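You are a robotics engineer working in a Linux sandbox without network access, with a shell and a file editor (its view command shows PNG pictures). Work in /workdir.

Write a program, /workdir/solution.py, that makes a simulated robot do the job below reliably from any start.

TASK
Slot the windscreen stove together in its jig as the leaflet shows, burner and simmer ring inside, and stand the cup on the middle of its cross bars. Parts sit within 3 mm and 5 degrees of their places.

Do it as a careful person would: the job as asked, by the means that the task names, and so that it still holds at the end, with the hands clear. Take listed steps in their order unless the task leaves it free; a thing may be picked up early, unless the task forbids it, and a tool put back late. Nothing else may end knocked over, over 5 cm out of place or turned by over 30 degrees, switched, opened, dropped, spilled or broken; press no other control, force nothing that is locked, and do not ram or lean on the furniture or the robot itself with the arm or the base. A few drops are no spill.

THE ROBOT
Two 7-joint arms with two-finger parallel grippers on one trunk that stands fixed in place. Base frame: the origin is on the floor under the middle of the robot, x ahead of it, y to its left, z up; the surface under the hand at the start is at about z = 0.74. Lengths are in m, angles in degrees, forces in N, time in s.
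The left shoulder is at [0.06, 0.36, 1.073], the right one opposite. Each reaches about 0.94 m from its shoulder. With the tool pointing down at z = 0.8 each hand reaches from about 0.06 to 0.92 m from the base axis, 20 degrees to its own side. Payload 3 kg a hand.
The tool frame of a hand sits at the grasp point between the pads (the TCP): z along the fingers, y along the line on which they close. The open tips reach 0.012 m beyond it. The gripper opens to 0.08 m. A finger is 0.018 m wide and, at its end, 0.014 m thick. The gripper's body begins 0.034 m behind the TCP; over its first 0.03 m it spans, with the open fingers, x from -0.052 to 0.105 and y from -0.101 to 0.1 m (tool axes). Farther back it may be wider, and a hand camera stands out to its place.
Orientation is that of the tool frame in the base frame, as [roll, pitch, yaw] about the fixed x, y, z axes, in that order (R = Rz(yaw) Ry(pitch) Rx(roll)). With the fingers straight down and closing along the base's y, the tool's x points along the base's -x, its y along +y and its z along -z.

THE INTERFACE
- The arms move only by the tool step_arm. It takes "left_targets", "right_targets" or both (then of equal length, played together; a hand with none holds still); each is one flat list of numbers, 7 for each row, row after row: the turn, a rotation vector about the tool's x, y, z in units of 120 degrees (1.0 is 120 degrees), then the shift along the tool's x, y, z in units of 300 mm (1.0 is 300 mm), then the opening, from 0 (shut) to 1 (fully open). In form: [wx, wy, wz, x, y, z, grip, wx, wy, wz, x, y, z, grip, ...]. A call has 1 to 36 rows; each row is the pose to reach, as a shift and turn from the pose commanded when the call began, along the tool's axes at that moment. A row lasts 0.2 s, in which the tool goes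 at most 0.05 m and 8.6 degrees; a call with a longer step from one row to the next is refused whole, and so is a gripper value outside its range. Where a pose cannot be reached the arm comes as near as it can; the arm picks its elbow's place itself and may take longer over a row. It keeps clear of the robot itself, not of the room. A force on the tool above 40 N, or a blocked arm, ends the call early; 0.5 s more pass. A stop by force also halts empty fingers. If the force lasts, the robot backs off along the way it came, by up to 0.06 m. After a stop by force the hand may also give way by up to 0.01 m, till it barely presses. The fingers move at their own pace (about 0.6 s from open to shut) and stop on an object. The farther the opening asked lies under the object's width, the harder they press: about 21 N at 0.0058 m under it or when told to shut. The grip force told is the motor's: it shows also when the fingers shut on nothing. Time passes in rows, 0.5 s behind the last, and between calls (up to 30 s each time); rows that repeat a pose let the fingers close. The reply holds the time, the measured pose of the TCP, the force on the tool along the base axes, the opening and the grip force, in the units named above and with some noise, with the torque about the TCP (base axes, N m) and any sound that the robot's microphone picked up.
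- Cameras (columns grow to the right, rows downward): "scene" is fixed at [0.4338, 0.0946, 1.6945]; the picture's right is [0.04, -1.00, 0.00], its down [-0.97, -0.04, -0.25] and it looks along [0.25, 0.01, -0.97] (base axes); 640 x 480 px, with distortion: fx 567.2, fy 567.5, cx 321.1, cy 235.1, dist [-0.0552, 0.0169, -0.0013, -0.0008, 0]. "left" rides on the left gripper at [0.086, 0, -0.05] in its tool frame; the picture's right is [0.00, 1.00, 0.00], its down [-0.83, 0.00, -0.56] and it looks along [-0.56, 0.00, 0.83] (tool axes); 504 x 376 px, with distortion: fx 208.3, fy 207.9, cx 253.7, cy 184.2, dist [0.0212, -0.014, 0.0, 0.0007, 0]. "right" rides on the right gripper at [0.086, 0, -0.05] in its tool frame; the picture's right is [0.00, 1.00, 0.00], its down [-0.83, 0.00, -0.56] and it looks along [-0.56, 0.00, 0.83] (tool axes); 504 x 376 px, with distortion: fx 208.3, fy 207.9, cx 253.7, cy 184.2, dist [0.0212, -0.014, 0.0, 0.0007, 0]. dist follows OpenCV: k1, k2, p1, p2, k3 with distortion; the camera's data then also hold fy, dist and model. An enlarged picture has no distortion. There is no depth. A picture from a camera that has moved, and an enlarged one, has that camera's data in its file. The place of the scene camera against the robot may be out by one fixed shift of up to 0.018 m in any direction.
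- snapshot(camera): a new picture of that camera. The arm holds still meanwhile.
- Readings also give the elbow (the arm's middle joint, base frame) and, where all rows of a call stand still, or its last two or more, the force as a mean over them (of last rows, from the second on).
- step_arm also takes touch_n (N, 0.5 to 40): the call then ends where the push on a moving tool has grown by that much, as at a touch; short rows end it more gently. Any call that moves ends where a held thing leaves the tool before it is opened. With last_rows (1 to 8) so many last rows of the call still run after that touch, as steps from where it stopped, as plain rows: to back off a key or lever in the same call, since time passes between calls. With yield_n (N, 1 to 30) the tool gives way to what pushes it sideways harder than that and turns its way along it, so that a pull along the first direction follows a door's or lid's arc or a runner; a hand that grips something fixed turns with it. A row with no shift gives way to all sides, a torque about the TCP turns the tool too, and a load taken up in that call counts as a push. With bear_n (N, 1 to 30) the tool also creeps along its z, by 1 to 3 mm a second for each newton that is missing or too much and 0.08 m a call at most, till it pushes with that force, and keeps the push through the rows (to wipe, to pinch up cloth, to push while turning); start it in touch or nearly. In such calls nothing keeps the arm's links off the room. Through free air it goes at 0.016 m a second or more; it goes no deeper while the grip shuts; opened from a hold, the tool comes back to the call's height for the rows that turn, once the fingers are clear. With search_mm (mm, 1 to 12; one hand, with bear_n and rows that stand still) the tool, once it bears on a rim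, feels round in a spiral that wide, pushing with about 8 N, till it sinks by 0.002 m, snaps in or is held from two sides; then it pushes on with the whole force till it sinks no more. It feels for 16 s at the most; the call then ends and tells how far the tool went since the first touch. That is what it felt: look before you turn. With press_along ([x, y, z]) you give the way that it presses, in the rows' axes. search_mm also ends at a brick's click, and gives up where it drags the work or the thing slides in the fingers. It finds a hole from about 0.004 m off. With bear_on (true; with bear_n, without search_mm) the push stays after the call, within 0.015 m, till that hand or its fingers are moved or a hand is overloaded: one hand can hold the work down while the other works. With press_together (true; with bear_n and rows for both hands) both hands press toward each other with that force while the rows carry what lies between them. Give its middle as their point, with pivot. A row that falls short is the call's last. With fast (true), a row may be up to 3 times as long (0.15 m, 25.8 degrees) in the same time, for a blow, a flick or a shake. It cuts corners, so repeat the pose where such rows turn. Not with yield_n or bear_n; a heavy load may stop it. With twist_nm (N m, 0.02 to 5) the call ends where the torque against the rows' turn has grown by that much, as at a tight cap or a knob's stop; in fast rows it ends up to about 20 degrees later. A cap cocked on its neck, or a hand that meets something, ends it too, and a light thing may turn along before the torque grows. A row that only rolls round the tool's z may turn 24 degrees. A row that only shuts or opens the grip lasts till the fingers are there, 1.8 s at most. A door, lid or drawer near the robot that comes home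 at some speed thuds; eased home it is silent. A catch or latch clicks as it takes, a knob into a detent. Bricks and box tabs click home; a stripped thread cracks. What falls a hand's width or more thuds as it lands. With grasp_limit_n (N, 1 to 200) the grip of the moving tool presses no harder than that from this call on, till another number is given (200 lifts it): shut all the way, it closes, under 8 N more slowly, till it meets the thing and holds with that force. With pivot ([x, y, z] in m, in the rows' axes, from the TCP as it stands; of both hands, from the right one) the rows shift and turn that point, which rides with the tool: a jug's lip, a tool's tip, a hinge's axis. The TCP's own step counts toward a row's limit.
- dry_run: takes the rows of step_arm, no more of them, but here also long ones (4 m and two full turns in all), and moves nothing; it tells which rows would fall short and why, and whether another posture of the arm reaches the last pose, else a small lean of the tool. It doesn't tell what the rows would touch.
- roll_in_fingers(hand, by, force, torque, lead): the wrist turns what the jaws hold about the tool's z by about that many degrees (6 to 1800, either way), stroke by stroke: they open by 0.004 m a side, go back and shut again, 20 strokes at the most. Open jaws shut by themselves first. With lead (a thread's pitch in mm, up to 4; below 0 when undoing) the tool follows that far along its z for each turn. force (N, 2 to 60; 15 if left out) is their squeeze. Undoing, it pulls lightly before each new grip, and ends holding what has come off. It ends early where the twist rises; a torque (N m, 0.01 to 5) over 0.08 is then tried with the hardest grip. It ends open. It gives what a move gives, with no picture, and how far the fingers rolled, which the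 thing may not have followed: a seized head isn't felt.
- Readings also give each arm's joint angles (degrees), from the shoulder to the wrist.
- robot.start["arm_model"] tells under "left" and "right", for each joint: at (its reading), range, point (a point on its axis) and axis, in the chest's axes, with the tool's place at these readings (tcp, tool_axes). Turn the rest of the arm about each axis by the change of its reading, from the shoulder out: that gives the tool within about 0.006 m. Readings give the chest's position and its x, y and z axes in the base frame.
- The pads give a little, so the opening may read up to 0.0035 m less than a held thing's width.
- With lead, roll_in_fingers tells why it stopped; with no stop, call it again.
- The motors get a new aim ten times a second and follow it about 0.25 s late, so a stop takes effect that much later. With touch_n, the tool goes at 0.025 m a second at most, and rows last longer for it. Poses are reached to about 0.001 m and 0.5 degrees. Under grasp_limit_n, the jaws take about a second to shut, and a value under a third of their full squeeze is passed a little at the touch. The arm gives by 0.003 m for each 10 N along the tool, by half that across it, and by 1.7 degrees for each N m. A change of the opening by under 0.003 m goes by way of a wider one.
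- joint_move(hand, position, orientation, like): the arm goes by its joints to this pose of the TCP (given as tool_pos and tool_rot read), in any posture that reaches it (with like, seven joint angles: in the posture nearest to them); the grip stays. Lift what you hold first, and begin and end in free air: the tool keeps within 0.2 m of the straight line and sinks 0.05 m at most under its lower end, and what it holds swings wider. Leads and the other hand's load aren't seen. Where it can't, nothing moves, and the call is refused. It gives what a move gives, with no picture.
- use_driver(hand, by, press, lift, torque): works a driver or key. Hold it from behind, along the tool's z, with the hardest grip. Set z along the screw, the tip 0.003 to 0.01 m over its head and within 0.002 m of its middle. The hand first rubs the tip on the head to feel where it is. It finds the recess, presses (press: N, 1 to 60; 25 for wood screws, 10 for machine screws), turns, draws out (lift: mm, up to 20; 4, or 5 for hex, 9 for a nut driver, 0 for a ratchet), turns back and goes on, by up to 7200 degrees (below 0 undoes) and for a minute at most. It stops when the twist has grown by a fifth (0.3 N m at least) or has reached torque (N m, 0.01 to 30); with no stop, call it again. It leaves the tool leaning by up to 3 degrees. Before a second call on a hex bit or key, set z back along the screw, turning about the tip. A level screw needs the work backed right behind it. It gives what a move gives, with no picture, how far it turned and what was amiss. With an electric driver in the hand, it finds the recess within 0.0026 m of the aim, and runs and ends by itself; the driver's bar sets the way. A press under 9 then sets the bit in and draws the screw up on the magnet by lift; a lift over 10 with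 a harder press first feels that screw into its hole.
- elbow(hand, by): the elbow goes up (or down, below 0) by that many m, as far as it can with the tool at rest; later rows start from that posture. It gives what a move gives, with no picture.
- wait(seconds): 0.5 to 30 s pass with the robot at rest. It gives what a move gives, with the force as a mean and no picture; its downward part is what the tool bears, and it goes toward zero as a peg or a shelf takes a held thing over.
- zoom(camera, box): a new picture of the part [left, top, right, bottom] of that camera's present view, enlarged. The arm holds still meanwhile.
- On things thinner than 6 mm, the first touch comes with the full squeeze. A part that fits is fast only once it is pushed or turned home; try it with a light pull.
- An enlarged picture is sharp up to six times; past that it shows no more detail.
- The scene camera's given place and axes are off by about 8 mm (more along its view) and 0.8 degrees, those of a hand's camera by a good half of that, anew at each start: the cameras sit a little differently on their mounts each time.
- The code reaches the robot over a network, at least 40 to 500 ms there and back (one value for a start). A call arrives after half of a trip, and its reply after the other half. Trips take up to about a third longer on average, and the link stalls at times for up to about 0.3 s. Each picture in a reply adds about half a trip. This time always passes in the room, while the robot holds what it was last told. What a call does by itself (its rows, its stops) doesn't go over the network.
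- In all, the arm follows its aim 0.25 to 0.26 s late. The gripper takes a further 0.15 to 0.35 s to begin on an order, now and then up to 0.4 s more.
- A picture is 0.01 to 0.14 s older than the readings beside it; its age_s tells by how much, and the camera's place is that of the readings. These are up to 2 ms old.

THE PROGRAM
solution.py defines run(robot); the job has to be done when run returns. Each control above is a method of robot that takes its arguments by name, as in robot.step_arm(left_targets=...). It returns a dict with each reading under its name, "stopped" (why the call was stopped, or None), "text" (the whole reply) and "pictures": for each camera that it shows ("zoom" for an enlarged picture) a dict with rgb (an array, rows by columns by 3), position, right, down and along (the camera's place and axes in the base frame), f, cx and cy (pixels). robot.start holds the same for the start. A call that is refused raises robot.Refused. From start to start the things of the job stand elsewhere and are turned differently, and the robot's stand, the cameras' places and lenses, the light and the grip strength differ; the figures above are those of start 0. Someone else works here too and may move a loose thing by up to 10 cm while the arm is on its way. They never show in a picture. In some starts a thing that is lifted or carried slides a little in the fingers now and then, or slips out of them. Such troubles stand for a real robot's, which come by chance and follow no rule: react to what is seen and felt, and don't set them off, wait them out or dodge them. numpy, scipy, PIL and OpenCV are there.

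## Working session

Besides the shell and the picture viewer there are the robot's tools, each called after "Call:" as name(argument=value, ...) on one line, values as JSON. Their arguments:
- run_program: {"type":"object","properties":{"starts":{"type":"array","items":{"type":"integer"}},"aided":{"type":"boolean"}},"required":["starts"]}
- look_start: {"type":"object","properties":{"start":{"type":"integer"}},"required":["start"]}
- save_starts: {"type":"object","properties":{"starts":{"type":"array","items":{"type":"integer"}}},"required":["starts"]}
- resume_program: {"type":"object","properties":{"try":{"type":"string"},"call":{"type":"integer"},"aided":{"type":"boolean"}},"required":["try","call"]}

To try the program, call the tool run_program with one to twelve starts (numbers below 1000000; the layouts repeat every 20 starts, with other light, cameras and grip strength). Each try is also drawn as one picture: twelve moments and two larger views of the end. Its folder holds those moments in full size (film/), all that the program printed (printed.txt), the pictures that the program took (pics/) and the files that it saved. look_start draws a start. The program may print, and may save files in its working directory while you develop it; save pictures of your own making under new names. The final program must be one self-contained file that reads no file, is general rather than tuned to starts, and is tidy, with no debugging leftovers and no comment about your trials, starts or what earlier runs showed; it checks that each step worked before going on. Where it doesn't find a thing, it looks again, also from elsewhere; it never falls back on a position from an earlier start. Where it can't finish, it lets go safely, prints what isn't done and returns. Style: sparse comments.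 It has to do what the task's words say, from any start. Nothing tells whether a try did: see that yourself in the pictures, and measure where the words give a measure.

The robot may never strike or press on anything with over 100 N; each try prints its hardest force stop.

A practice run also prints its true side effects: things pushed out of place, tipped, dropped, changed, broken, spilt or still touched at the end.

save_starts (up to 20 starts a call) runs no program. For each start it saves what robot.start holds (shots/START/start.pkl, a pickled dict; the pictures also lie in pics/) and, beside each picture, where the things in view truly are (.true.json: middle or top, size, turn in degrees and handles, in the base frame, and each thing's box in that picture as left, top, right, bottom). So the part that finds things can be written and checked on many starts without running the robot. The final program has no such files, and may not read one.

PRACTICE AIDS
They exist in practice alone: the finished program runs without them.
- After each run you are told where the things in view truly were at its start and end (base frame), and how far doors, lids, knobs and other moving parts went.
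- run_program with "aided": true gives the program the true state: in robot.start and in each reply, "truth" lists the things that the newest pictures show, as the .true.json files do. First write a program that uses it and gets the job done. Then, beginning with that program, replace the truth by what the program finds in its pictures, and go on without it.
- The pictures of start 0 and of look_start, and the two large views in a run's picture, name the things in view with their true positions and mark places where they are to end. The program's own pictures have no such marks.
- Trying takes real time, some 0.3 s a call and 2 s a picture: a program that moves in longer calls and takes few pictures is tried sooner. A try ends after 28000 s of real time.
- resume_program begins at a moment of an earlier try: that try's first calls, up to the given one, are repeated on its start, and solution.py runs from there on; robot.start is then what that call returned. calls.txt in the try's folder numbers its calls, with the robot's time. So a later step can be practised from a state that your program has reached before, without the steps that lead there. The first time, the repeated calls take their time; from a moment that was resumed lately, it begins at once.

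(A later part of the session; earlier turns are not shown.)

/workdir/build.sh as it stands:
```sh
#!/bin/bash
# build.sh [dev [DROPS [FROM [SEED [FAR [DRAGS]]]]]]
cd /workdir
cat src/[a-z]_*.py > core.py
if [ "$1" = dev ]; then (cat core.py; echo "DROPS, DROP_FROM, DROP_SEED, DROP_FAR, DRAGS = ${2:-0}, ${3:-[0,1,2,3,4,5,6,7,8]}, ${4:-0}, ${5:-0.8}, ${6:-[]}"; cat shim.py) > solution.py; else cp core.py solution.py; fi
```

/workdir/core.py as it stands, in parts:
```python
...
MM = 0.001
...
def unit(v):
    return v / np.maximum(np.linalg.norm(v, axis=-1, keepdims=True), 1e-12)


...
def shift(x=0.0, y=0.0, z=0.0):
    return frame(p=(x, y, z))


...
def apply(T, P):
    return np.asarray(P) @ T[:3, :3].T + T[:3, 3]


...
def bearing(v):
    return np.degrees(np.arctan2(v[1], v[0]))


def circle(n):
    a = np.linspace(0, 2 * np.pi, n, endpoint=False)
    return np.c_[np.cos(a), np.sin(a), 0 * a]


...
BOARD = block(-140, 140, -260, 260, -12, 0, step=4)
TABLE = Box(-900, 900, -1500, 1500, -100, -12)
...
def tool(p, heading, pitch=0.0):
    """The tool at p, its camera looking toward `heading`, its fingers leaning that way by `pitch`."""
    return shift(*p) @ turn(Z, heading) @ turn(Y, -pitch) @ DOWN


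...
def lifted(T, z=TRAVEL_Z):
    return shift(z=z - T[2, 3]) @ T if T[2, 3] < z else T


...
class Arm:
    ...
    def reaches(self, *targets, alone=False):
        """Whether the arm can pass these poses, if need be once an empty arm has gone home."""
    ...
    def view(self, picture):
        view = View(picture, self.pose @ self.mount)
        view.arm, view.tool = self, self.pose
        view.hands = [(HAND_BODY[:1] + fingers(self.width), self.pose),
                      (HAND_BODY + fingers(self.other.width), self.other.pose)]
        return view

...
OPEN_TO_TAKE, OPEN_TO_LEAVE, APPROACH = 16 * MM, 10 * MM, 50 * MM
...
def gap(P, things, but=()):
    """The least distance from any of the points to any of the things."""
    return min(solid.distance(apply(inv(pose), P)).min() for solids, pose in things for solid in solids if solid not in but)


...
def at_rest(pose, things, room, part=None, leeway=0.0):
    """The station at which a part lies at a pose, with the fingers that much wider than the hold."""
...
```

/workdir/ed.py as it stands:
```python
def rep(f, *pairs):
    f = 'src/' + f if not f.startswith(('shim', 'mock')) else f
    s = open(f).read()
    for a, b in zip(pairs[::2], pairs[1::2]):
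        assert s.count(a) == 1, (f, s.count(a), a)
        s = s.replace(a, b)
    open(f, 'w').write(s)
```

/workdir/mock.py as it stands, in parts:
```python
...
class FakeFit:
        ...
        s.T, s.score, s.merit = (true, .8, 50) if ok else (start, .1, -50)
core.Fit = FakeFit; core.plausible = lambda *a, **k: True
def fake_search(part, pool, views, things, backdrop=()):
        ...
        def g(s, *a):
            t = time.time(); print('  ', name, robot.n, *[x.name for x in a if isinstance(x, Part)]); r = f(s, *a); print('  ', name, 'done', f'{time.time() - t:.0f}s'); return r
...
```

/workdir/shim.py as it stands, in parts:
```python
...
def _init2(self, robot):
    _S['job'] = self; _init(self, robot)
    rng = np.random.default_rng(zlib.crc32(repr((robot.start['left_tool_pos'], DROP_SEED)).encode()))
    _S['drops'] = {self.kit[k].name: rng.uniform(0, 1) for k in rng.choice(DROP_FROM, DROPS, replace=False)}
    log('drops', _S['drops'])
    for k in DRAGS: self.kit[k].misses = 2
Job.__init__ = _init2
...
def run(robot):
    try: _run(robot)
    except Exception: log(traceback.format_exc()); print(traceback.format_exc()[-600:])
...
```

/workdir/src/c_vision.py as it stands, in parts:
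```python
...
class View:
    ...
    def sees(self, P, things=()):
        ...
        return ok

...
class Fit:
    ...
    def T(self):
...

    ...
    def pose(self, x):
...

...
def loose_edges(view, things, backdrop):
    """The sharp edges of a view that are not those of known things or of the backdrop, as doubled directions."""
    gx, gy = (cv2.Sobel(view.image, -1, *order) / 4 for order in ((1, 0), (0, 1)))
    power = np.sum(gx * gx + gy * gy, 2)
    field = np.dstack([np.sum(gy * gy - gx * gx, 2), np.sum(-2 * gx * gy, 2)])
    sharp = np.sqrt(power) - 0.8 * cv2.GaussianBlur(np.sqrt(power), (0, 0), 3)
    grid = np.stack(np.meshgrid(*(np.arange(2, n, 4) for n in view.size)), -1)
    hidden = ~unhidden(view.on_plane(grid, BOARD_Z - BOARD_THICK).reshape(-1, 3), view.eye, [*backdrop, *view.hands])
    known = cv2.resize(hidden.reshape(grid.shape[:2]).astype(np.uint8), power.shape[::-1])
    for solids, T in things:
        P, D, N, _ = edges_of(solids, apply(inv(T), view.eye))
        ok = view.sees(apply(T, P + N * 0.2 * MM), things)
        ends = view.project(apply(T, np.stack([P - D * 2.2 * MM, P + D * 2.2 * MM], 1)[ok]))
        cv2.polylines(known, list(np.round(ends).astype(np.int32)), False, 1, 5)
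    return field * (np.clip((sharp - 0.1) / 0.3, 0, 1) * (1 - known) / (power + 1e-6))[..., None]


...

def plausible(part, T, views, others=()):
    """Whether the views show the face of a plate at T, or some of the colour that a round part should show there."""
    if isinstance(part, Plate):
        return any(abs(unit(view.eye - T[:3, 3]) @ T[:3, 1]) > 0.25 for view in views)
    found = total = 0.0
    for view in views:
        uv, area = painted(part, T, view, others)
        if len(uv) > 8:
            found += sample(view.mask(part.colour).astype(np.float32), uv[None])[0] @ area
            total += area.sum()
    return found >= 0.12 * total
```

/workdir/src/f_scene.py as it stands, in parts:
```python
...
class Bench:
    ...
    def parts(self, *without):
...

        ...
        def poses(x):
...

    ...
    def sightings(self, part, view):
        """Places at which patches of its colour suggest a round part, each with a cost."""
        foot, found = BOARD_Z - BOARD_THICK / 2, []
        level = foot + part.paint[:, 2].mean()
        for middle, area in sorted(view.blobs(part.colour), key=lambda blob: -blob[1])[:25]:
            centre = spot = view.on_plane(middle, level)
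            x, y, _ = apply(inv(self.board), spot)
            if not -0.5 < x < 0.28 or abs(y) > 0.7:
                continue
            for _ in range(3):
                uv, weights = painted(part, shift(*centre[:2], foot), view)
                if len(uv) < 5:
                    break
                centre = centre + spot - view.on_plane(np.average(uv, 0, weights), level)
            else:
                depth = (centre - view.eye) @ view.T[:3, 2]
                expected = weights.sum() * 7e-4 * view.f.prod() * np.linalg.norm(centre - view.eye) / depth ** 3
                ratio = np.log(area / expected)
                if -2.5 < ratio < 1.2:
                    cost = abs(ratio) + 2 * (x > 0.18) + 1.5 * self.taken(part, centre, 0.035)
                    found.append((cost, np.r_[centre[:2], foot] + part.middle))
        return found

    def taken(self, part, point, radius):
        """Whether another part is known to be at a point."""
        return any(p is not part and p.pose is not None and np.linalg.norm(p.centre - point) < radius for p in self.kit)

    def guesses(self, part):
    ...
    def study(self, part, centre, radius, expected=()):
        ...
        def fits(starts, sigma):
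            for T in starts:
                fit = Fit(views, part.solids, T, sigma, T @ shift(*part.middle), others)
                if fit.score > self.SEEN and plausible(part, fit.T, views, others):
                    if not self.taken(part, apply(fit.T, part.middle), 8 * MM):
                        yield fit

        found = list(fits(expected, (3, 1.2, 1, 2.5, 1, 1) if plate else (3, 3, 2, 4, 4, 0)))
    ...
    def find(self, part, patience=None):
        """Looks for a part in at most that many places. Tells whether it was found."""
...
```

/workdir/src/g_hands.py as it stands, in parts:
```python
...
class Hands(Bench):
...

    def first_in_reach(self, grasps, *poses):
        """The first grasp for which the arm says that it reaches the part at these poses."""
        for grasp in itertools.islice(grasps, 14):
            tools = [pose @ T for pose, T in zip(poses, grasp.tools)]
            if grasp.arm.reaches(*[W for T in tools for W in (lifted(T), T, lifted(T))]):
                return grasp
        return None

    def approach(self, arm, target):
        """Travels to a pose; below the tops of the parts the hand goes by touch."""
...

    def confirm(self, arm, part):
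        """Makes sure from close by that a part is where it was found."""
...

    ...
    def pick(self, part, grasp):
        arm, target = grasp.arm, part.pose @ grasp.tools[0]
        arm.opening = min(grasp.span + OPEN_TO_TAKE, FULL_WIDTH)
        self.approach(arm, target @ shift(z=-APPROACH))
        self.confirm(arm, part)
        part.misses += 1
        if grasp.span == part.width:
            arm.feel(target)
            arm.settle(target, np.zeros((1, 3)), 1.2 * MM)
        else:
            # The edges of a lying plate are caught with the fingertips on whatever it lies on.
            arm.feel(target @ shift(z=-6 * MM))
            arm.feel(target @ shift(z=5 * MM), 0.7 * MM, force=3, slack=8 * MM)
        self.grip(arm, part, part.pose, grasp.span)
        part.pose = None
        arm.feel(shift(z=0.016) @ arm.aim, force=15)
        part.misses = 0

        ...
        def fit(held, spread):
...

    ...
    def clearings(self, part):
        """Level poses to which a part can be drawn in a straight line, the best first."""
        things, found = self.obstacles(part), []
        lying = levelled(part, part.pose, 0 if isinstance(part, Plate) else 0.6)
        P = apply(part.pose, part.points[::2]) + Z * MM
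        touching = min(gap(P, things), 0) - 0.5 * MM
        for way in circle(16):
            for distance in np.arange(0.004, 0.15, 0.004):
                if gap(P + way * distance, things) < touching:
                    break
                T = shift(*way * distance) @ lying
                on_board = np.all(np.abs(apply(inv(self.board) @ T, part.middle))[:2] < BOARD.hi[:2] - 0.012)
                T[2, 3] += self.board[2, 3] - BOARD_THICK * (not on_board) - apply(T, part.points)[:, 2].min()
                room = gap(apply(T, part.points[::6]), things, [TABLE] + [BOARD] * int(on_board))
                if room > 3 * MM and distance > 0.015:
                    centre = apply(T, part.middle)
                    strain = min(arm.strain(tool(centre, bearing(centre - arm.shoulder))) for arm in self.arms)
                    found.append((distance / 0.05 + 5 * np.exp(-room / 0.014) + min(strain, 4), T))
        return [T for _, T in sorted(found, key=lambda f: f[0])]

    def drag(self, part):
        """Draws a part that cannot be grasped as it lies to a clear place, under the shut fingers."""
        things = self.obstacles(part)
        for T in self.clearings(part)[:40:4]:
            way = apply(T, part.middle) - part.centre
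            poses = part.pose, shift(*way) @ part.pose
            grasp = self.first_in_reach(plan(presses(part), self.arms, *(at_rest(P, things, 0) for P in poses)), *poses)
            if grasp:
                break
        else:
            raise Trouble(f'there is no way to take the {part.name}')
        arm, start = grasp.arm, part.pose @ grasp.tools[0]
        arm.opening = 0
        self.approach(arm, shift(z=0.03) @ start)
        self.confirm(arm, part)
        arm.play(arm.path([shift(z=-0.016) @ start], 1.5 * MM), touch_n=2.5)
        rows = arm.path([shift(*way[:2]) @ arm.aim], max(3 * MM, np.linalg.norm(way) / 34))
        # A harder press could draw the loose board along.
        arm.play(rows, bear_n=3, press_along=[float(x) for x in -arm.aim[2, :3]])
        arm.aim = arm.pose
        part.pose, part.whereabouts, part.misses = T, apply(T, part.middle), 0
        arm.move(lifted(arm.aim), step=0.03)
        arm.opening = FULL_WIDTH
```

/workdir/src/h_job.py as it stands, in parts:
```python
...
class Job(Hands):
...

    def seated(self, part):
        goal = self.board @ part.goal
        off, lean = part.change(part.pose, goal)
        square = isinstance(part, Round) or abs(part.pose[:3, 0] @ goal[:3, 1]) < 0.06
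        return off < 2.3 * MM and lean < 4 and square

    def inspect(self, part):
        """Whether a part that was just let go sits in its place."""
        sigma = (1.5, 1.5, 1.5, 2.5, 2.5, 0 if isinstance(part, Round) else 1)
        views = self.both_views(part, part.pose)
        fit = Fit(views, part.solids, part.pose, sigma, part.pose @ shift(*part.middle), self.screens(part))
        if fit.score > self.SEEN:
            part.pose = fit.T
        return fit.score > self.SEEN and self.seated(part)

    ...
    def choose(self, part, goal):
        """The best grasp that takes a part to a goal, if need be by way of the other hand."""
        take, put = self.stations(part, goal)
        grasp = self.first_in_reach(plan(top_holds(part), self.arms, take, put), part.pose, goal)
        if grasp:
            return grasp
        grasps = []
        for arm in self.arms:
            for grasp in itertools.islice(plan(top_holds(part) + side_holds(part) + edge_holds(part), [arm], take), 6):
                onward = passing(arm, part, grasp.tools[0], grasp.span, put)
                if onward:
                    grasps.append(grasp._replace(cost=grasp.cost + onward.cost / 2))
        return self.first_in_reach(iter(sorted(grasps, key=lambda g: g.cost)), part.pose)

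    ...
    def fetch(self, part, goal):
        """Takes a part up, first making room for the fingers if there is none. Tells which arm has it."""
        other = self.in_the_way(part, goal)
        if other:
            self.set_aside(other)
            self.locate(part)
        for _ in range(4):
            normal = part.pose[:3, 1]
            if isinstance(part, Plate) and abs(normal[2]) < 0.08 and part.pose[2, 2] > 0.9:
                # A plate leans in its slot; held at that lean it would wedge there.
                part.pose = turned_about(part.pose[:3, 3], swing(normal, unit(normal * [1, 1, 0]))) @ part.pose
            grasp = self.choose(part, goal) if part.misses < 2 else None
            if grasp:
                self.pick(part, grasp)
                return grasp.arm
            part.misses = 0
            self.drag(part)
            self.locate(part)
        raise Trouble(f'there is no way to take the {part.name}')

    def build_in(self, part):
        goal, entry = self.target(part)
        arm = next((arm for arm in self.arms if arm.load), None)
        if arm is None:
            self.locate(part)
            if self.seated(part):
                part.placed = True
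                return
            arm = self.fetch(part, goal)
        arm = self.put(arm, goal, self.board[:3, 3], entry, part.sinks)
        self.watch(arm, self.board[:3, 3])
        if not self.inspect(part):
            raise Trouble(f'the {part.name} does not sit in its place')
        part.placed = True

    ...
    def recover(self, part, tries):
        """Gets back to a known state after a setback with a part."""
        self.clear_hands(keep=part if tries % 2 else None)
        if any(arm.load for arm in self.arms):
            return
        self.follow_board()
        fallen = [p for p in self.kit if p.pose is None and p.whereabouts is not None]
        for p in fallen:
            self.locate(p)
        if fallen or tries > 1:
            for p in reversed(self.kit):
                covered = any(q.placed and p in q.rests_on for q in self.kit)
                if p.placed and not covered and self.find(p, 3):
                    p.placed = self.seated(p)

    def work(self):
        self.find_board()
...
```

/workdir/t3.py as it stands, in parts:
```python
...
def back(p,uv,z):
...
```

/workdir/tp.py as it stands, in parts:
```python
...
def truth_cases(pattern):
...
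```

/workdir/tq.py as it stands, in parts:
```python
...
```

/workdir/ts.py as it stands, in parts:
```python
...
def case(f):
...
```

View /workdir/tmp/a.png

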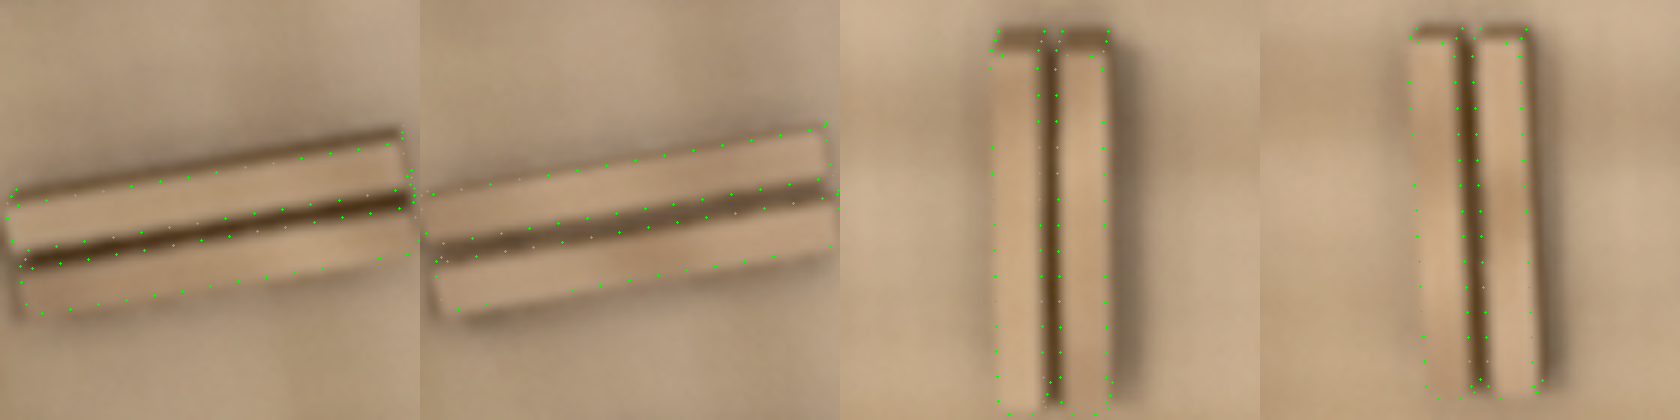

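```bash
cd /workdir; python - <<'E'
from ed import rep
rep('c_vision.py',
"        ok = view.sees(apply(T, P + N * 0.2 * MM), things)\n", "        ok = view.sees(apply(T, P + N * 0.2 * MM) + Z * 0.6 * MM, things)\n",
'''def plausible(part, T, views, others=()):
    """Whether the views show the face of a plate at T, or some of the colour that a round part should show there."""
    if isinstance(part, Plate):
        return any(abs(unit(view.eye - T[:3, 3]) @ T[:3, 1]) > 0.25 for view in views)
''','''def shows(part, T, views, others=()):
    """Whether the views have the face of a plate at T, or some of the colour that a round part should show there."""
    if isinstance(part, Plate):
        return any(abs(unit(view.eye - T[:3, 3]) @ T[:3, 1]) > 0.25 for view in views)
''')
rep('f_scene.py',
'''                    cost = abs(ratio) + 2 * (x > 0.18) + 1.5 * self.taken(part, centre, 0.035)
''','''                    taken = any(np.linalg.norm(T[:2, 3] - centre[:2]) < 0.035 for _, T in self.parts(part))
                    cost = abs(ratio) + 2 * (x > 0.18) + 1.5 * taken
''',
'''    def taken(self, part, point, radius):
        """Whether another part is known to be at a point."""
        return any(p is not part and p.pose is not None and np.linalg.norm(p.centre - point) < radius for p in self.kit)
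''','''    def has_room(self, part, T):
        """Whether a part at T is neither sunk into the board or table nor just another part seen again."""
        for other in self.kit:
            if other is not part and other.pose is not None and type(other) is type(part):
                crossed = isinstance(part, Plate) and abs(T[:3, 1] @ other.pose[:3, 1]) < 0.7
                if np.linalg.norm(other.centre - apply(T, part.middle)) < 8 * MM and not crossed:
                    return False
        return gap(apply(T, part.points[::4]), [([BOARD, TABLE], self.board)]) > -4 * MM
''',
'''                if fit.score > self.SEEN and plausible(part, fit.T, views, others):
                    if not self.taken(part, apply(fit.T, part.middle), 8 * MM):
                        yield fit
''','''                if fit.score > self.SEEN and shows(part, fit.T, views, others) and self.has_room(part, fit.T):
                    yield fit
''')
rep('g_hands.py',
'''    def first_in_reach(self, grasps, *poses):
        """The first grasp for which the arm says that it reaches the part at these poses."""
        for grasp in itertools.islice(grasps, 14):
            tools = [pose @ T for pose, T in zip(poses, grasp.tools)]
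            if grasp.arm.reaches(*[W for T in tools for W in (lifted(T), T, lifted(T))]):
''','''    def first_in_reach(self, grasps, *poses, back=0.0):
        """The first grasp for which the arm says that it reaches the part at these poses, coming from that far back."""
        for grasp in itertools.islice(grasps, 14):
            tools = [pose @ T for pose, T in zip(poses, grasp.tools)]
            way = [W for T in tools for W in (lifted(T), T, lifted(T))]
            if grasp.arm.reaches(lifted(tools[0] @ shift(z=-back)), tools[0] @ shift(z=-back), *way[1:]):
''',
'''        self.approach(arm, target @ shift(z=-APPROACH))
        self.confirm(arm, part)
        part.misses += 1
''','''        part.misses += 1
        self.approach(arm, target @ shift(z=-APPROACH))
        self.confirm(arm, part)
''',
"        touching = min(gap(P, things), 0) - 0.5 * MM\n        for way in circle(16):", "        touching = min(gap(P, things), 0) - 0.8 * MM\n        for way in circle(24):",
'''                room = gap(apply(T, part.points[::6]), things, [TABLE] + [BOARD] * int(on_board))
                if room > 3 * MM and distance > 0.015:
                    centre = apply(T, part.middle)
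                    strain = min(arm.strain(tool(centre, bearing(centre - arm.shoulder))) for arm in self.arms)
                    found.append((distance / 0.05 + 5 * np.exp(-room / 0.014) + min(strain, 4), T))
''','''                if distance > 0.015:
                    centre = apply(T, part.middle)
                    strain = min(arm.strain(tool(centre, bearing(centre - arm.shoulder))) for arm in self.arms)
                    room = gap(apply(T, part.points[::6]), things, [TABLE] + [BOARD] * int(on_board))
                    # With no room at the end, a long way at least changes how it lies.
                    cost = distance / 0.05 + 7 * np.exp(-room / 0.022) if room > 3 * MM else 10 + abs(distance - 0.06) / 0.05
                    found.append((cost + min(strain, 4), T))
''',
'''            poses = part.pose, shift(*way) @ part.pose
''','''            poses = [shift(*way * share) @ part.pose for share in np.linspace(0, 1, 2 + int(np.linalg.norm(way) / 0.03))]
''',
"(at_rest(P, things, 0) for P in poses)), *poses)", "(at_rest(P, things, 0) for P in poses)),\n                                        poses[0], poses[-1])")
rep('h_job.py',
'''    def seated(self, part):
        goal''','''    def seated(self, part, within=3 * MM):
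        goal''',
"return off < 2.3 * MM and lean < 4 and square", "return off < within and lean < 4.5 and square",
"return fit.score > self.SEEN and self.seated(part)", "return fit.score > self.SEEN and self.seated(part, 2.3 * MM)",
"            if self.seated(part):\n", "            if self.seated(part, 2.6 * MM):\n",
"take, put), part.pose, goal)\n        if grasp:", "take, put), part.pose, goal, back=APPROACH)\n        if grasp:",
"key=lambda g: g.cost)), part.pose)", "key=lambda g: g.cost)), part.pose, back=APPROACH)",
"if part.misses < 2 else None", "if part.misses < 3 else None",
'''                covered = any(q.placed and p in q.rests_on for q in self.kit)
                if p.placed and not covered and self.find(p, 3):
                    p.placed = self.seated(p)
''','''                covered = any(q.placed and p in q.rests_on for q in self.kit)
                loose = isinstance(p, Round) and p.pose is not None and p not in [part] + fallen
                if (p.placed or loose) and not covered and self.find(p, 3):
                    p.placed = p.placed and self.seated(p)
''')
rep('shim.py', "self.kit[k].misses = 2", "self.kit[k].misses = 3")
E
sed -i 's/core.plausible =/core.shows =/' mock.py; ./build.sh; OMP_NUM_THREADS=1 python tq.py runs/021_start38/f044.pkl & OMP_NUM_THREADS=1 python - <<'E'
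from tp import *
run([c for c in truth_cases('runs/019_*')+truth_cases('runs/021_*') if isinstance(case(c[0])[1],Plate)],lambda B,back:back,seeds=1,fit=True)
E
wait
```

```text
019_start23/s004.pkl second side wall [ 36.2 171.9  13.5] 90 [[1], ['0.99']]
first side wall [  3. -69.  12.] [('burner', array([ 0., -1., 18.])), ('simmer ring', array([ 1.,  1., 29.])), ('cup', array([ -69., -222.,   32.]))]
choose None 3.299793243408203
136 0.8160479068756104 [[-57.0, -69.0, 1.0], [-52.0, -83.0, 1.0], [-48.0, -82.0, 1.0], [-67.0, -87.0, 1.0], [-40.0, -80.0, 1.0], [-36.0, -79.0, 1.0], [-79.0, -90.0, 1.0], [-85.0, -68.0, 1.0], [-29.0, -69.0, 1.0], [-24.0, -76.0, 1.0]]
[np.float64(0.5), np.float64(0.6), np.float64(0.7), np.float64(0.9), np.float64(1.0), np.float64(1.0), np.float64(1.1), np.float64(1.2), np.float64(1.2), np.float64(1.2)] 2.922463893890381
019_start31/s005.pkl brass cross bar [-38.9 -68.4   5.4] 90 [[2, 2], ['0.95', '0.94']]
019_start32/s006.pkl first side wall [29.9 51.  26.1] 45 [[2], ['0.88']]
019_start33/s004.pkl red cross bar [  58.9 -220.2   11.9] 0 [[1], ['0.76']]
019_start34/s005.pkl red cross bar [  61.8 -220.9   11.5] 7 [[0], ['0.67']]
019_start36/s005.pkl first side wall [ 59.9 121.1  32.1] 3 [[2], ['0.81']]
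021_start34/s004.pkl red cross bar [  41.  -154.8    5.3] 63 [[1, 1, 2, 2], ['0.91', '0.91', '0.91', '0.91']]
021_start38/s004.pkl first side wall [  2.7 -68.4  11.9] 109 [[1, 0], ['0.94', '0.94']]
021_start43/s005.pkl second end wall [  66.  -115.2   12.6] 90 [[2], ['0.95']]
021_start44/s004.pkl brass cross bar [ 15.  -14.9  46.5] 53 [[64, 64], ['0.54', '0.53']]
021_start46/s004.pkl red cross bar [  28.2 -125.4   22.1] 11 [[0], ['0.75']]
021_start48/s004.pkl first end wall [-31.   13.1  65.3] 47 [[1], ['0.79']]
bad 1 of 12
```

```bash
cd /workdir; ./build.sh; OMP_NUM_THREADS=1 timeout 500 python mock.py 3 drop=3 at="(0,-.07)" yaw=0 2>&1 | tail -8 & OMP_NUM_THREADS=1 timeout 500 python mock.py 18 2>&1 | tail -5; wait; ./build.sh dev 1 "[0,1,2,3,4,5,6,7,8]" 5 1.0
```

```text
['18'] calls 143 pics 75 sim 314 real 39 off [0.4, 0.5, 0.4, 0.0, 0.2, 0.2, 0.3, 0.2, 0.1]
   drag 204 first side wall
   trouble: 204 there is no way to take the first side wall
   recover 204 first side wall
   recover done 1s
   drag 215 first side wall
   trouble: 215 there is no way to take the first side wall
Stopped because there is no way to take the first side wall. Not in place: first side wall, second side wall, first end wall, second end wall, brass cross bar, red cross bar, cup
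['3', 'drop=3', 'at=(0,-.07)', 'yaw=0'] calls 219 pics 155 sim 530 real 61 off [0.4, 0.5, 41.6, 137.8, 244.2, 120.9, 188.5, 234.6, 183.9]
```

Call:
run_program(starts=[38,33,31,49,50,51,52,53,54,55,56,57], aided=true)

```text
start 38: the program ran to its end; ended at 760 s after 383 calls; force stops 0; side effects: none; picture: runs/022_start38/film.png
truly, at the start (base frame, m): blue jet burner middle [0.637, -0.061, 0.767], turned 156.0 degrees; brass simmer ring middle [0.873, -0.026, 0.758], turned 101.0 degrees; silver side wall middle [0.805, 0.111, 0.784], turned 0.0 degrees; silver side wall middle [0.805, 0.161, 0.784], turned 0.0 degrees; black end wall middle [0.805, 0.209, 0.784], turned 0.0 degrees; black end wall middle [0.805, -0.131, 0.784], turned 0.0 degrees; brass cross bar middle [0.805, -0.18, 0.764], turned 0.0 degrees; red cross bar middle [0.805, -0.23, 0.764], turned 0.0 degrees; orange banded cup middle [0.677, -0.232, 0.783], turned 34.0 degrees; stove floor plate middle [0.745, -0.01, 0.76], turned -90.0 degrees; red lead middle [0.684, 0.41, 0.743]; slot stove project board middle [0.745, -0.01, 0.752], turned -90.0 degrees; red plug middle [0.802, 0.38, 0.746], turned -90.0 degrees; red plug middle [0.802, 0.44, 0.746], turned -90.0 degrees; grey lead middle [0.684, 0.55, 0.742]; grey plug middle [0.801, 0.52, 0.745], turned -90.0 degrees
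truly, at the end (base frame, m): blue jet burner middle [0.744, -0.009, 0.77], turned 160.0 degrees; brass simmer ring middle [0.744, -0.008, 0.781], turned 85.0 degrees; silver side wall middle [0.744, -0.056, 0.787], turned 180.0 degrees; silver side wall middle [0.745, 0.037, 0.787], turned 0.0 degrees; black end wall middle [0.698, -0.01, 0.787], turned -90.0 degrees; black end wall middle [0.791, -0.01, 0.787], turned 90.0 degrees; brass cross bar middle [0.744, -0.01, 0.819], turned 90.0 degrees; red cross bar middle [0.744, -0.01, 0.819], turned 0.0 degrees; orange banded cup middle [0.745, -0.01, 0.862], turned 8.0 degrees

start 33: the program ran to its end; ended at 516 s after 313 calls; force stops 0; side effects: none; picture: runs/022_start33/film.png
truly, at the start (base frame, m): blue jet burner middle [0.478, 0.018, 0.755], turned 46.0 degrees; brass simmer ring middle [0.699, 0.298, 0.746], turned 113.0 degrees; silver side wall middle [0.705, 0.111, 0.784], turned 0.0 degrees; silver side wall middle [0.705, 0.161, 0.784], turned 0.0 degrees; black end wall middle [0.705, 0.209, 0.784], turned 0.0 degrees; black end wall middle [0.705, -0.131, 0.784], turned 0.0 degrees; brass cross bar middle [0.705, -0.18, 0.764], turned 0.0 degrees; red cross bar middle [0.705, -0.23, 0.764], turned 0.0 degrees; orange banded cup middle [0.541, -0.186, 0.783], turned 89.0 degrees; red lead middle [0.584, 0.41, 0.743]; red plug middle [0.702, 0.38, 0.746], turned -90.0 degrees; red plug middle [0.702, 0.44, 0.746], turned -90.0 degrees; stove floor plate middle [0.645, -0.01, 0.76], turned -90.0 degrees; slot stove project board middle [0.645, -0.01, 0.752], turned -90.0 degrees; grey plug middle [0.701, 0.52, 0.745], turned -90.0 degrees; grey lead middle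 [0.584, 0.55, 0.742]
truly, at the end (base frame, m): blue jet burner middle [0.645, -0.011, 0.77], turned -8.0 degrees; brass simmer ring middle [0.644, -0.01, 0.781], turned 162.0 degrees; silver side wall middle [0.645, -0.056, 0.787], turned 0.0 degrees; silver side wall middle [0.645, 0.036, 0.787], turned 0.0 degrees; black end wall middle [0.599, -0.01, 0.787], turned -90.0 degrees; black end wall middle [0.691, -0.01, 0.787], turned 90.0 degrees; brass cross bar middle [0.645, -0.01, 0.819], turned 90.0 degrees; red cross bar middle [0.645, -0.01, 0.819], turned 0.0 degrees; orange banded cup middle [0.646, -0.01, 0.862], turned 102.0 degrees; red lead middle [0.584, 0.41, 0.743]; grey lead middle [0.584, 0.55, 0.742]

start 31: the program ran to its end; ended at 501 s after 312 calls; force stops 0; side effects: none; picture: runs/022_start31/film.png
truly, at the start (base frame, m): blue jet burner middle [0.79, 0.264, 0.763], turned 82.0 degrees; brass simmer ring middle [0.648, 0.269, 0.753], turned -19.0 degrees; silver side wall middle [0.755, 0.111, 0.784], turned 0.0 degrees; silver side wall middle [0.755, 0.161, 0.784], turned 0.0 degrees; black end wall middle [0.755, 0.209, 0.784], turned 0.0 degrees; black end wall middle [0.755, -0.131, 0.784], turned 0.0 degrees; brass cross bar middle [0.755, -0.18, 0.764], turned 0.0 degrees; red cross bar middle [0.755, -0.23, 0.764], turned 0.0 degrees; orange banded cup middle [0.633, 0.104, 0.783], turned 20.0 degrees; red lead middle [0.634, 0.41, 0.743]; red plug middle [0.752, 0.38, 0.746], turned -90.0 degrees; red plug middle [0.752, 0.44, 0.746], turned -90.0 degrees; grey lead middle [0.634, 0.55, 0.742]; grey plug middle [0.751, 0.52, 0.745], turned -90.0 degrees; stove floor plate middle [0.695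, -0.01, 0.76], turned -90.0 degrees; slot stove project board middle [0.695, -0.01, 0.752], turned -90.0 degrees
truly, at the end (base frame, m): blue jet burner middle [0.695, -0.009, 0.77], turned -21.0 degrees; brass simmer ring middle [0.695, -0.008, 0.781], turned 6.0 degrees; silver side wall middle [0.695, -0.056, 0.787], turned 0.0 degrees; silver side wall middle [0.695, 0.036, 0.787], turned 0.0 degrees; black end wall middle [0.649, -0.01, 0.787], turned -90.0 degrees; black end wall middle [0.741, -0.009, 0.787], turned 90.0 degrees; brass cross bar middle [0.695, -0.01, 0.819], turned 90.0 degrees; red cross bar middle [0.695, -0.009, 0.819], turned 0.0 degrees; orange banded cup middle [0.695, -0.01, 0.862], turned 34.0 degrees; red lead middle [0.634, 0.41, 0.743]; grey lead middle [0.634, 0.55, 0.742]

start 49: the program ran to its end; ended at 608 s after 357 calls; force stops 0; side effects: none; picture: runs/022_start49/film.png
truly, at the start (base frame, m): blue jet burner middle [0.775, 0.012, 0.767], turned -89.0 degrees; brass simmer ring middle [0.576, 0.413, 0.748], turned 129.0 degrees; silver side wall middle [0.705, 0.161, 0.784], turned 0.0 degrees; silver side wall middle [0.705, 0.211, 0.784], turned 0.0 degrees; black end wall middle [0.705, 0.259, 0.784], turned 0.0 degrees; black end wall middle [0.705, -0.081, 0.784], turned 0.0 degrees; brass cross bar middle [0.705, -0.13, 0.764], turned 0.0 degrees; red cross bar middle [0.705, -0.18, 0.764], turned 0.0 degrees; orange banded cup middle [0.475, -0.008, 0.771], turned 49.0 degrees; red lead middle [0.584, 0.46, 0.743]; red plug middle [0.702, 0.43, 0.746], turned -90.0 degrees; red plug middle [0.702, 0.49, 0.746], turned -90.0 degrees; stove floor plate middle [0.645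, 0.04, 0.76], turned -90.0 degrees; slot stove project board middle [0.645, 0.04, 0.752], turned -90.0 degrees; grey lead middle [0.584, 0.6, 0.742]
truly, at the end (base frame, m): blue jet burner middle [0.646, 0.04, 0.77], turned -106.0 degrees; brass simmer ring middle [0.646, 0.04, 0.781], turned 145.0 degrees; silver side wall middle [0.646, -0.006, 0.787], turned 0.0 degrees; silver side wall middle [0.645, 0.086, 0.787], turned -180.0 degrees; black end wall middle [0.691, 0.041, 0.787], turned -90.0 degrees; black end wall middle [0.599, 0.04, 0.787], turned 90.0 degrees; brass cross bar middle [0.645, 0.041, 0.819], turned 90.0 degrees; red cross bar middle [0.645, 0.04, 0.819], turned 0.0 degrees; orange banded cup middle [0.645, 0.04, 0.862], turned 59.0 degrees; red lead middle [0.584, 0.46, 0.743]; grey lead middle [0.584, 0.6, 0.742]

start 50: the program ran to its end; ended at 674 s after 375 calls; force stops 0; side effects: none; picture: runs/022_start50/film.png
truly, at the start (base frame, m): blue jet burner middle [0.525, 0.116, 0.767], turned 150.0 degrees; brass simmer ring middle [0.55, 0.293, 0.758], turned -76.0 degrees; silver side wall middle [0.705, 0.161, 0.784], turned 0.0 degrees; silver side wall middle [0.705, 0.211, 0.784], turned 0.0 degrees; black end wall middle [0.705, 0.259, 0.784], turned 0.0 degrees; black end wall middle [0.705, -0.081, 0.784], turned 0.0 degrees; brass cross bar middle [0.705, -0.13, 0.764], turned 0.0 degrees; red cross bar middle [0.705, -0.18, 0.764], turned 0.0 degrees; orange banded cup middle [0.526, -0.116, 0.783], turned -115.0 degrees; stove floor plate middle [0.645, 0.04, 0.76], turned -90.0 degrees; slot stove project board middle [0.645, 0.04, 0.752], turned -90.0 degrees; red lead middle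 [0.584, 0.46, 0.743]; red plug middle [0.702, 0.43, 0.746], turned -90.0 degrees; red plug middle [0.702, 0.49, 0.746], turned -90.0 degrees; windscreen stove leaflet middle [0.914, 0.037, 0.873], turned -92.0 degrees; grey lead middle [0.584, 0.6, 0.742]
truly, at the end (base frame, m): blue jet burner middle [0.644, 0.041, 0.77], turned 128.0 degrees; brass simmer ring middle [0.645, 0.04, 0.781], turned -123.0 degrees; silver side wall middle [0.645, -0.006, 0.787], turned 0.0 degrees; silver side wall middle [0.645, 0.087, 0.787], turned 0.0 degrees; black end wall middle [0.691, 0.04, 0.787], turned -90.0 degrees; black end wall middle [0.599, 0.04, 0.787], turned 90.0 degrees; brass cross bar middle [0.645, 0.04, 0.819], turned 90.0 degrees; red cross bar middle [0.646, 0.04, 0.819], turned 0.0 degrees; orange banded cup middle [0.645, 0.04, 0.862], turned -93.0 degrees; red lead middle [0.584, 0.46, 0.743]; grey lead middle [0.584, 0.6, 0.742]

start 51: the program ran to its end; ended at 440 s after 284 calls; force stops 0; side effects: none; picture: runs/022_start51/film.png
truly, at the start (base frame, m): blue jet burner middle [0.79, 0.264, 0.763], turned 82.0 degrees; brass simmer ring middle [0.648, 0.269, 0.753], turned -19.0 degrees; silver side wall middle [0.755, 0.111, 0.784], turned 0.0 degrees; silver side wall middle [0.755, 0.161, 0.784], turned 0.0 degrees; black end wall middle [0.755, 0.209, 0.784], turned 0.0 degrees; black end wall middle [0.755, -0.131, 0.784], turned 0.0 degrees; brass cross bar middle [0.755, -0.18, 0.764], turned 0.0 degrees; red cross bar middle [0.755, -0.23, 0.764], turned 0.0 degrees; orange banded cup middle [0.633, 0.104, 0.783], turned 20.0 degrees; stove floor plate middle [0.695, -0.01, 0.76], turned -90.0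 degrees; slot stove project board middle [0.695, -0.01, 0.752], turned -90.0 degrees; red lead middle [0.634, 0.41, 0.743]; red plug middle [0.752, 0.38, 0.746], turned -90.0 degrees; red plug middle [0.752, 0.44, 0.746], turned -90.0 degrees; grey lead middle [0.634, 0.55, 0.742]; grey plug middle [0.751, 0.52, 0.745], turned -90.0 degrees
truly, at the end (base frame, m): blue jet burner middle [0.695, -0.01, 0.77], turned 58.0 degrees; brass simmer ring middle [0.695, -0.01, 0.781], turned -1.0 degrees; silver side wall middle [0.695, -0.056, 0.787], turned 0.0 degrees; silver side wall middle [0.695, 0.036, 0.787], turned 0.0 degrees; black end wall middle [0.649, -0.01, 0.787], turned -90.0 degrees; black end wall middle [0.742, -0.01, 0.787], turned 90.0 degrees; brass cross bar middle [0.695, -0.01, 0.819], turned 90.0 degrees; red cross bar middle [0.695, -0.01, 0.819], turned 0.0 degrees; orange banded cup middle [0.695, -0.01, 0.862], turned -4.0 degrees; red lead middle [0.634, 0.41, 0.743]; grey lead middle [0.634, 0.55, 0.742]

start 52: the program ran to its end; ended at 892 s after 508 calls; force stops 0; side effects: none; picture: runs/022_start52/film.png
truly, at the start (base frame, m): blue jet burner middle [0.526, 0.277, 0.767], turned -6.0 degrees; brass simmer ring middle [0.53, 0.016, 0.758], turned 92.0 degrees; silver side wall middle [0.705, 0.211, 0.784], turned 0.0 degrees; silver side wall middle [0.705, 0.261, 0.784], turned 0.0 degrees; black end wall middle [0.705, 0.309, 0.784], turned 0.0 degrees; black end wall middle [0.705, -0.031, 0.784], turned 0.0 degrees; brass cross bar middle [0.705, -0.08, 0.764], turned 0.0 degrees; red cross bar middle [0.705, -0.13, 0.764], turned 0.0 degrees; orange banded cup middle [0.65, -0.196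, 0.777], turned -27.0 degrees; stove floor plate middle [0.645, 0.09, 0.76], turned -90.0 degrees; red lead middle [0.584, 0.51, 0.743]; slot stove project board middle [0.645, 0.09, 0.752], turned -90.0 degrees; red plug middle [0.702, 0.48, 0.746], turned -90.0 degrees; yellow match box middle [0.895, -0.325, 0.748], turned -75.0 degrees; windscreen stove leaflet middle [0.919, 0.041, 0.873], turned -91.0 degrees; red plug middle [0.702, 0.54, 0.746], turned -90.0 degrees
truly, at the end (base frame, m): blue jet burner middle [0.645, 0.09, 0.77], turned -38.0 degrees; brass simmer ring middle [0.645, 0.091, 0.781], turned 133.0 degrees; silver side wall middle [0.646, 0.044, 0.787], turned 0.0 degrees; silver side wall middle [0.646, 0.136, 0.787], turned 0.0 degrees; black end wall middle [0.691, 0.09, 0.787], turned -90.0 degrees; black end wall middle [0.599, 0.09, 0.787], turned 90.0 degrees; brass cross bar middle [0.646, 0.09, 0.819], turned 90.0 degrees; red cross bar middle [0.646, 0.09, 0.819], turned 180.0 degrees; orange banded cup middle [0.645, 0.09, 0.862], turned -39.0 degrees; red lead middle [0.584, 0.51, 0.743]; grey lead middle [0.584, 0.65, 0.742]

start 53: the program ran to its end; ended at 532 s after 312 calls; force stops 0; side effects: none; picture: runs/022_start53/film.png
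truly, at the start (base frame, m): blue jet burner middle [0.478, 0.018, 0.755], turned 46.0 degrees; brass simmer ring middle [0.699, 0.298, 0.746], turned 113.0 degrees; silver side wall middle [0.705, 0.111, 0.784], turned 0.0 degrees; silver side wall middle [0.705, 0.161, 0.784], turned 0.0 degrees; black end wall middle [0.705, 0.209, 0.784], turned 0.0 degrees; black end wall middle [0.705, -0.131, 0.784], turned 0.0 degrees; brass cross bar middle [0.705, -0.18, 0.764], turned 0.0 degrees; red cross bar middle [0.705, -0.23, 0.764], turned 0.0 degrees; orange banded cup middle [0.541, -0.186, 0.783], turned 89.0 degrees; grey lead middle [0.584, 0.55, 0.742]; stove floor plate middle [0.645, -0.01, 0.76], turned -90.0 degrees; grey plug middle [0.701, 0.58, 0.745], turned -90.0 degrees; slot stove project board middle [0.645, -0.01, 0.752], turned -90.0 degrees; grey plug middle [0.701, 0.52, 0.745], turned -90.0 degrees; red lead middle [0.584, 0.41, 0.743]; red plug middle [0.702, 0.44, 0.746], turned -90.0 degrees
truly, at the end (base frame, m): blue jet burner middle [0.645, -0.009, 0.77], turned -11.0 degrees; brass simmer ring middle [0.645, -0.009, 0.781], turned 161.0 degrees; silver side wall middle [0.646, -0.055, 0.787], turned 0.0 degrees; silver side wall middle [0.646, 0.037, 0.787], turned 0.0 degrees; black end wall middle [0.599, -0.009, 0.787], turned -90.0 degrees; black end wall middle [0.691, -0.009, 0.787], turned 90.0 degrees; brass cross bar middle [0.646, -0.009, 0.819], turned 90.0 degrees; red cross bar middle [0.645, -0.009, 0.819], turned 0.0 degrees; orange banded cup middle [0.645, -0.01, 0.862], turned 96.0 degrees; red lead middle [0.584, 0.41, 0.743]; grey lead middle [0.584, 0.55, 0.742]

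start 54: the program ran to its end; ended at 533 s after 302 calls; force stops 0; side effects: none; picture: runs/022_start54/film.png
truly, at the start (base frame, m): blue jet burner middle [0.567, 0.062, 0.755], turned 54.0 degrees; brass simmer ring middle [0.667, 0.052, 0.758], turned -95.0 degrees; silver side wall middle [0.805, 0.061, 0.784], turned 0.0 degrees; silver side wall middle [0.805, 0.111, 0.784], turned 0.0 degrees; black end wall middle [0.805, 0.159, 0.784], turned 0.0 degrees; black end wall middle [0.805, -0.181, 0.784], turned 0.0 degrees; brass cross bar middle [0.805, -0.23, 0.764], turned 0.0 degrees; red cross bar middle [0.805, -0.28, 0.764], turned 0.0 degrees; orange banded cup middle [0.686, -0.22, 0.783], turned 126.0 degrees; red lead middle [0.684, 0.36, 0.743]; red plug middle [0.802, 0.33, 0.746], turned -90.0 degrees; red plug middle [0.802, 0.39, 0.746], turned -90.0 degrees; grey lead middle [0.684, 0.5, 0.742]; grey plug middle [0.801, 0.47, 0.745], turned -90.0 degrees; stove floor plate middle [0.745, -0.06, 0.76], turned -90.0 degrees; slot stove project board middle [0.745, -0.06, 0.752], turned -90.0 degrees
truly, at the end (base frame, m): blue jet burner middle [0.746, -0.06, 0.77], turned 83.0 degrees; brass simmer ring middle [0.746, -0.06, 0.781], turned -105.0 degrees; silver side wall middle [0.745, -0.106, 0.787], turned 0.0 degrees; silver side wall middle [0.745, -0.014, 0.787], turned 0.0 degrees; black end wall middle [0.699, -0.06, 0.787], turned -90.0 degrees; black end wall middle [0.792, -0.059, 0.787], turned 90.0 degrees; brass cross bar middle [0.745, -0.059, 0.819], turned 90.0 degrees; red cross bar middle [0.746, -0.06, 0.819], turned 0.0 degrees; orange banded cup middle [0.745, -0.06, 0.862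], turned 103.0 degrees

start 55: the program ran to its end; ended at 1372 s after 845 calls; force stops 0; side effects: none; picture: runs/022_start55/film.png
truly, at the start (base frame, m): blue jet burner middle [0.696, 0.241, 0.755], turned -19.0 degrees; brass simmer ring middle [0.613, 0.076, 0.758], turned 151.0 degrees; silver side wall middle [0.805, 0.061, 0.784], turned 0.0 degrees; silver side wall middle [0.805, 0.111, 0.784], turned 0.0 degrees; black end wall middle [0.805, 0.159, 0.784], turned 0.0 degrees; black end wall middle [0.805, -0.181, 0.784], turned 0.0 degrees; brass cross bar middle [0.805, -0.23, 0.764], turned 0.0 degrees; red cross bar middle [0.805, -0.28, 0.764], turned 0.0 degrees; orange banded cup middle [0.699, -0.198, 0.783], turned -172.0 degrees; red lead middle [0.684, 0.36, 0.743]; stove floor plate middle [0.745, -0.06, 0.76], turned -90.0 degrees; slot stove project board middle [0.745, -0.06, 0.752], turned -90.0 degrees; red plug middle [0.802, 0.33, 0.746], turned -90.0 degrees; red plug middle [0.802, 0.39, 0.746], turned -90.0 degrees; grey lead middle [0.684, 0.5, 0.742]
truly, at the end (base frame, m): blue jet burner middle [0.745, -0.059, 0.77], turned 15.0 degrees; brass simmer ring middle [0.744, -0.059, 0.781], turned 133.0 degrees; silver side wall middle [0.745, -0.106, 0.787], turned 0.0 degrees; silver side wall middle [0.747, -0.014, 0.787], turned 0.0 degrees; black end wall middle [0.7, -0.058, 0.803], turned -91.0 degrees; black end wall middle [0.672, 0.121, 0.753], turned 41.0 degrees; brass cross bar middle [0.749, -0.093, 0.764], turned 0.0 degrees; red cross bar middle [0.805, -0.28, 0.764], turned 0.0 degrees; orange banded cup middle [0.699, -0.198, 0.783], turned -172.0 degrees
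Stopped because the first end wall is no longer where it was. Not in place: first end wall, second end wall, brass cross bar, red cross bar, cup

start 56: the program ran to its end; ended at 1336 s after 544 calls; force stops 0; side effects: none; picture: runs/022_start56/film.png
truly, at the start (base frame, m): blue jet burner middle [0.611, -0.045, 0.767], turned -167.0 degrees; brass simmer ring middle [0.623, 0.275, 0.752], turned 23.0 degrees; silver side wall middle [0.805, 0.111, 0.784], turned 0.0 degrees; silver side wall middle [0.805, 0.161, 0.784], turned 0.0 degrees; black end wall middle [0.805, 0.209, 0.784], turned 0.0 degrees; black end wall middle [0.805, -0.131, 0.784], turned 0.0 degrees; brass cross bar middle [0.805, -0.18, 0.764], turned 0.0 degrees; red cross bar middle [0.805, -0.23, 0.764], turned 0.0 degrees; orange banded cup middle [0.852, 0.02, 0.783], turned -93.0 degrees; red lead middle [0.684, 0.41, 0.743]; red plug middle [0.802, 0.38, 0.746], turned -90.0 degrees; grey lead middle [0.684, 0.55, 0.742]; red plug middle [0.802, 0.44, 0.746], turned -90.0 degrees; grey plug middle [0.801, 0.52, 0.745], turned -90.0 degrees; stove floor plate middle [0.745, -0.01, 0.76], turned -90.0 degrees
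truly, at the end (base frame, m): blue jet burner middle [0.744, -0.01, 0.77], turned -157.0 degrees; brass simmer ring middle [0.743, -0.01, 0.78], turned 67.0 degrees; silver side wall middle [0.745, -0.056, 0.787], turned 0.0 degrees; silver side wall middle [0.747, 0.036, 0.787], turned 1.0 degrees; black end wall middle [0.7, -0.01, 0.787], turned -91.0 degrees; black end wall middle [0.792, -0.009, 0.787], turned 89.0 degrees; brass cross bar middle [0.764, -0.013, 0.795], turned 60.0 degrees; red cross bar middle [0.805, -0.23, 0.764], turned 0.0 degrees; orange banded cup middle [0.852, 0.02, 0.783], turned -94.0 degrees; red lead middle [0.684, 0.41, 0.743]
Traceback (most recent call last):
  File "solution.py", line 1821, in run
    try: _run(robot)
         ~~~~^^^^^^^
  File "solution.py", line 1678, in run
    job.work()
    ~~~~~~~~^^
  File "solution.py", line 1664, in work
    self.recover(failed, tries[failed])
    ~~~~~~~~~~~~^^^^^^^^^^^^^^^^^^^^^^^
  File "solution.py", line 1815, in _recover2
    if time.time() - _S['t0'] > 2400: raise RuntimeError('time cap')
                                      ^^^^^^^^^^^^^^^^^^^^^^^^^^^^^^
RuntimeError: time cap

start 57: the program ran to its end; ended at 703 s after 334 calls; force stops 0; side effects: none; picture: runs/022_start57/film.png
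truly, at the start (base frame, m): blue jet burner middle [0.589, 0.095, 0.762], turned 146.0 degrees; brass simmer ring middle [0.598, 0.007, 0.756], turned 56.0 degrees; silver side wall middle [0.805, 0.161, 0.784], turned 0.0 degrees; silver side wall middle [0.805, 0.211, 0.784], turned 0.0 degrees; black end wall middle [0.805, 0.259, 0.784], turned 0.0 degrees; black end wall middle [0.805, -0.081, 0.784], turned 0.0 degrees; brass cross bar middle [0.805, -0.13, 0.764], turned 0.0 degrees; red cross bar middle [0.805, -0.18, 0.764], turned 0.0 degrees; orange banded cup middle [0.859, -0.246, 0.777], turned 167.0 degrees; stove floor plate middle [0.745, 0.04, 0.76], turned -90.0 degrees; red lead middle [0.684, 0.46, 0.743]; slot stove project board middle [0.745, 0.04, 0.752], turned -90.0 degrees; red plug middle [0.802, 0.43, 0.746], turned -90.0 degrees
truly, at the end (base frame, m): blue jet burner middle [0.745, 0.039, 0.77], turned 111.0 degrees; brass simmer ring middle [0.745, 0.04, 0.781], turned -2.0 degrees; silver side wall middle [0.745, -0.006, 0.787], turned 0.0 degrees; silver side wall middle [0.745, 0.086, 0.787], turned 0.0 degrees; black end wall middle [0.791, 0.04, 0.787], turned -90.0 degrees; black end wall middle [0.699, 0.04, 0.787], turned 90.0 degrees; brass cross bar middle [0.745, 0.04, 0.819], turned 90.0 degrees; red cross bar middle [0.745, 0.04, 0.819], turned 0.0 degrees; orange banded cup middle [0.745, 0.04, 0.862], turned -168.0 degrees
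```

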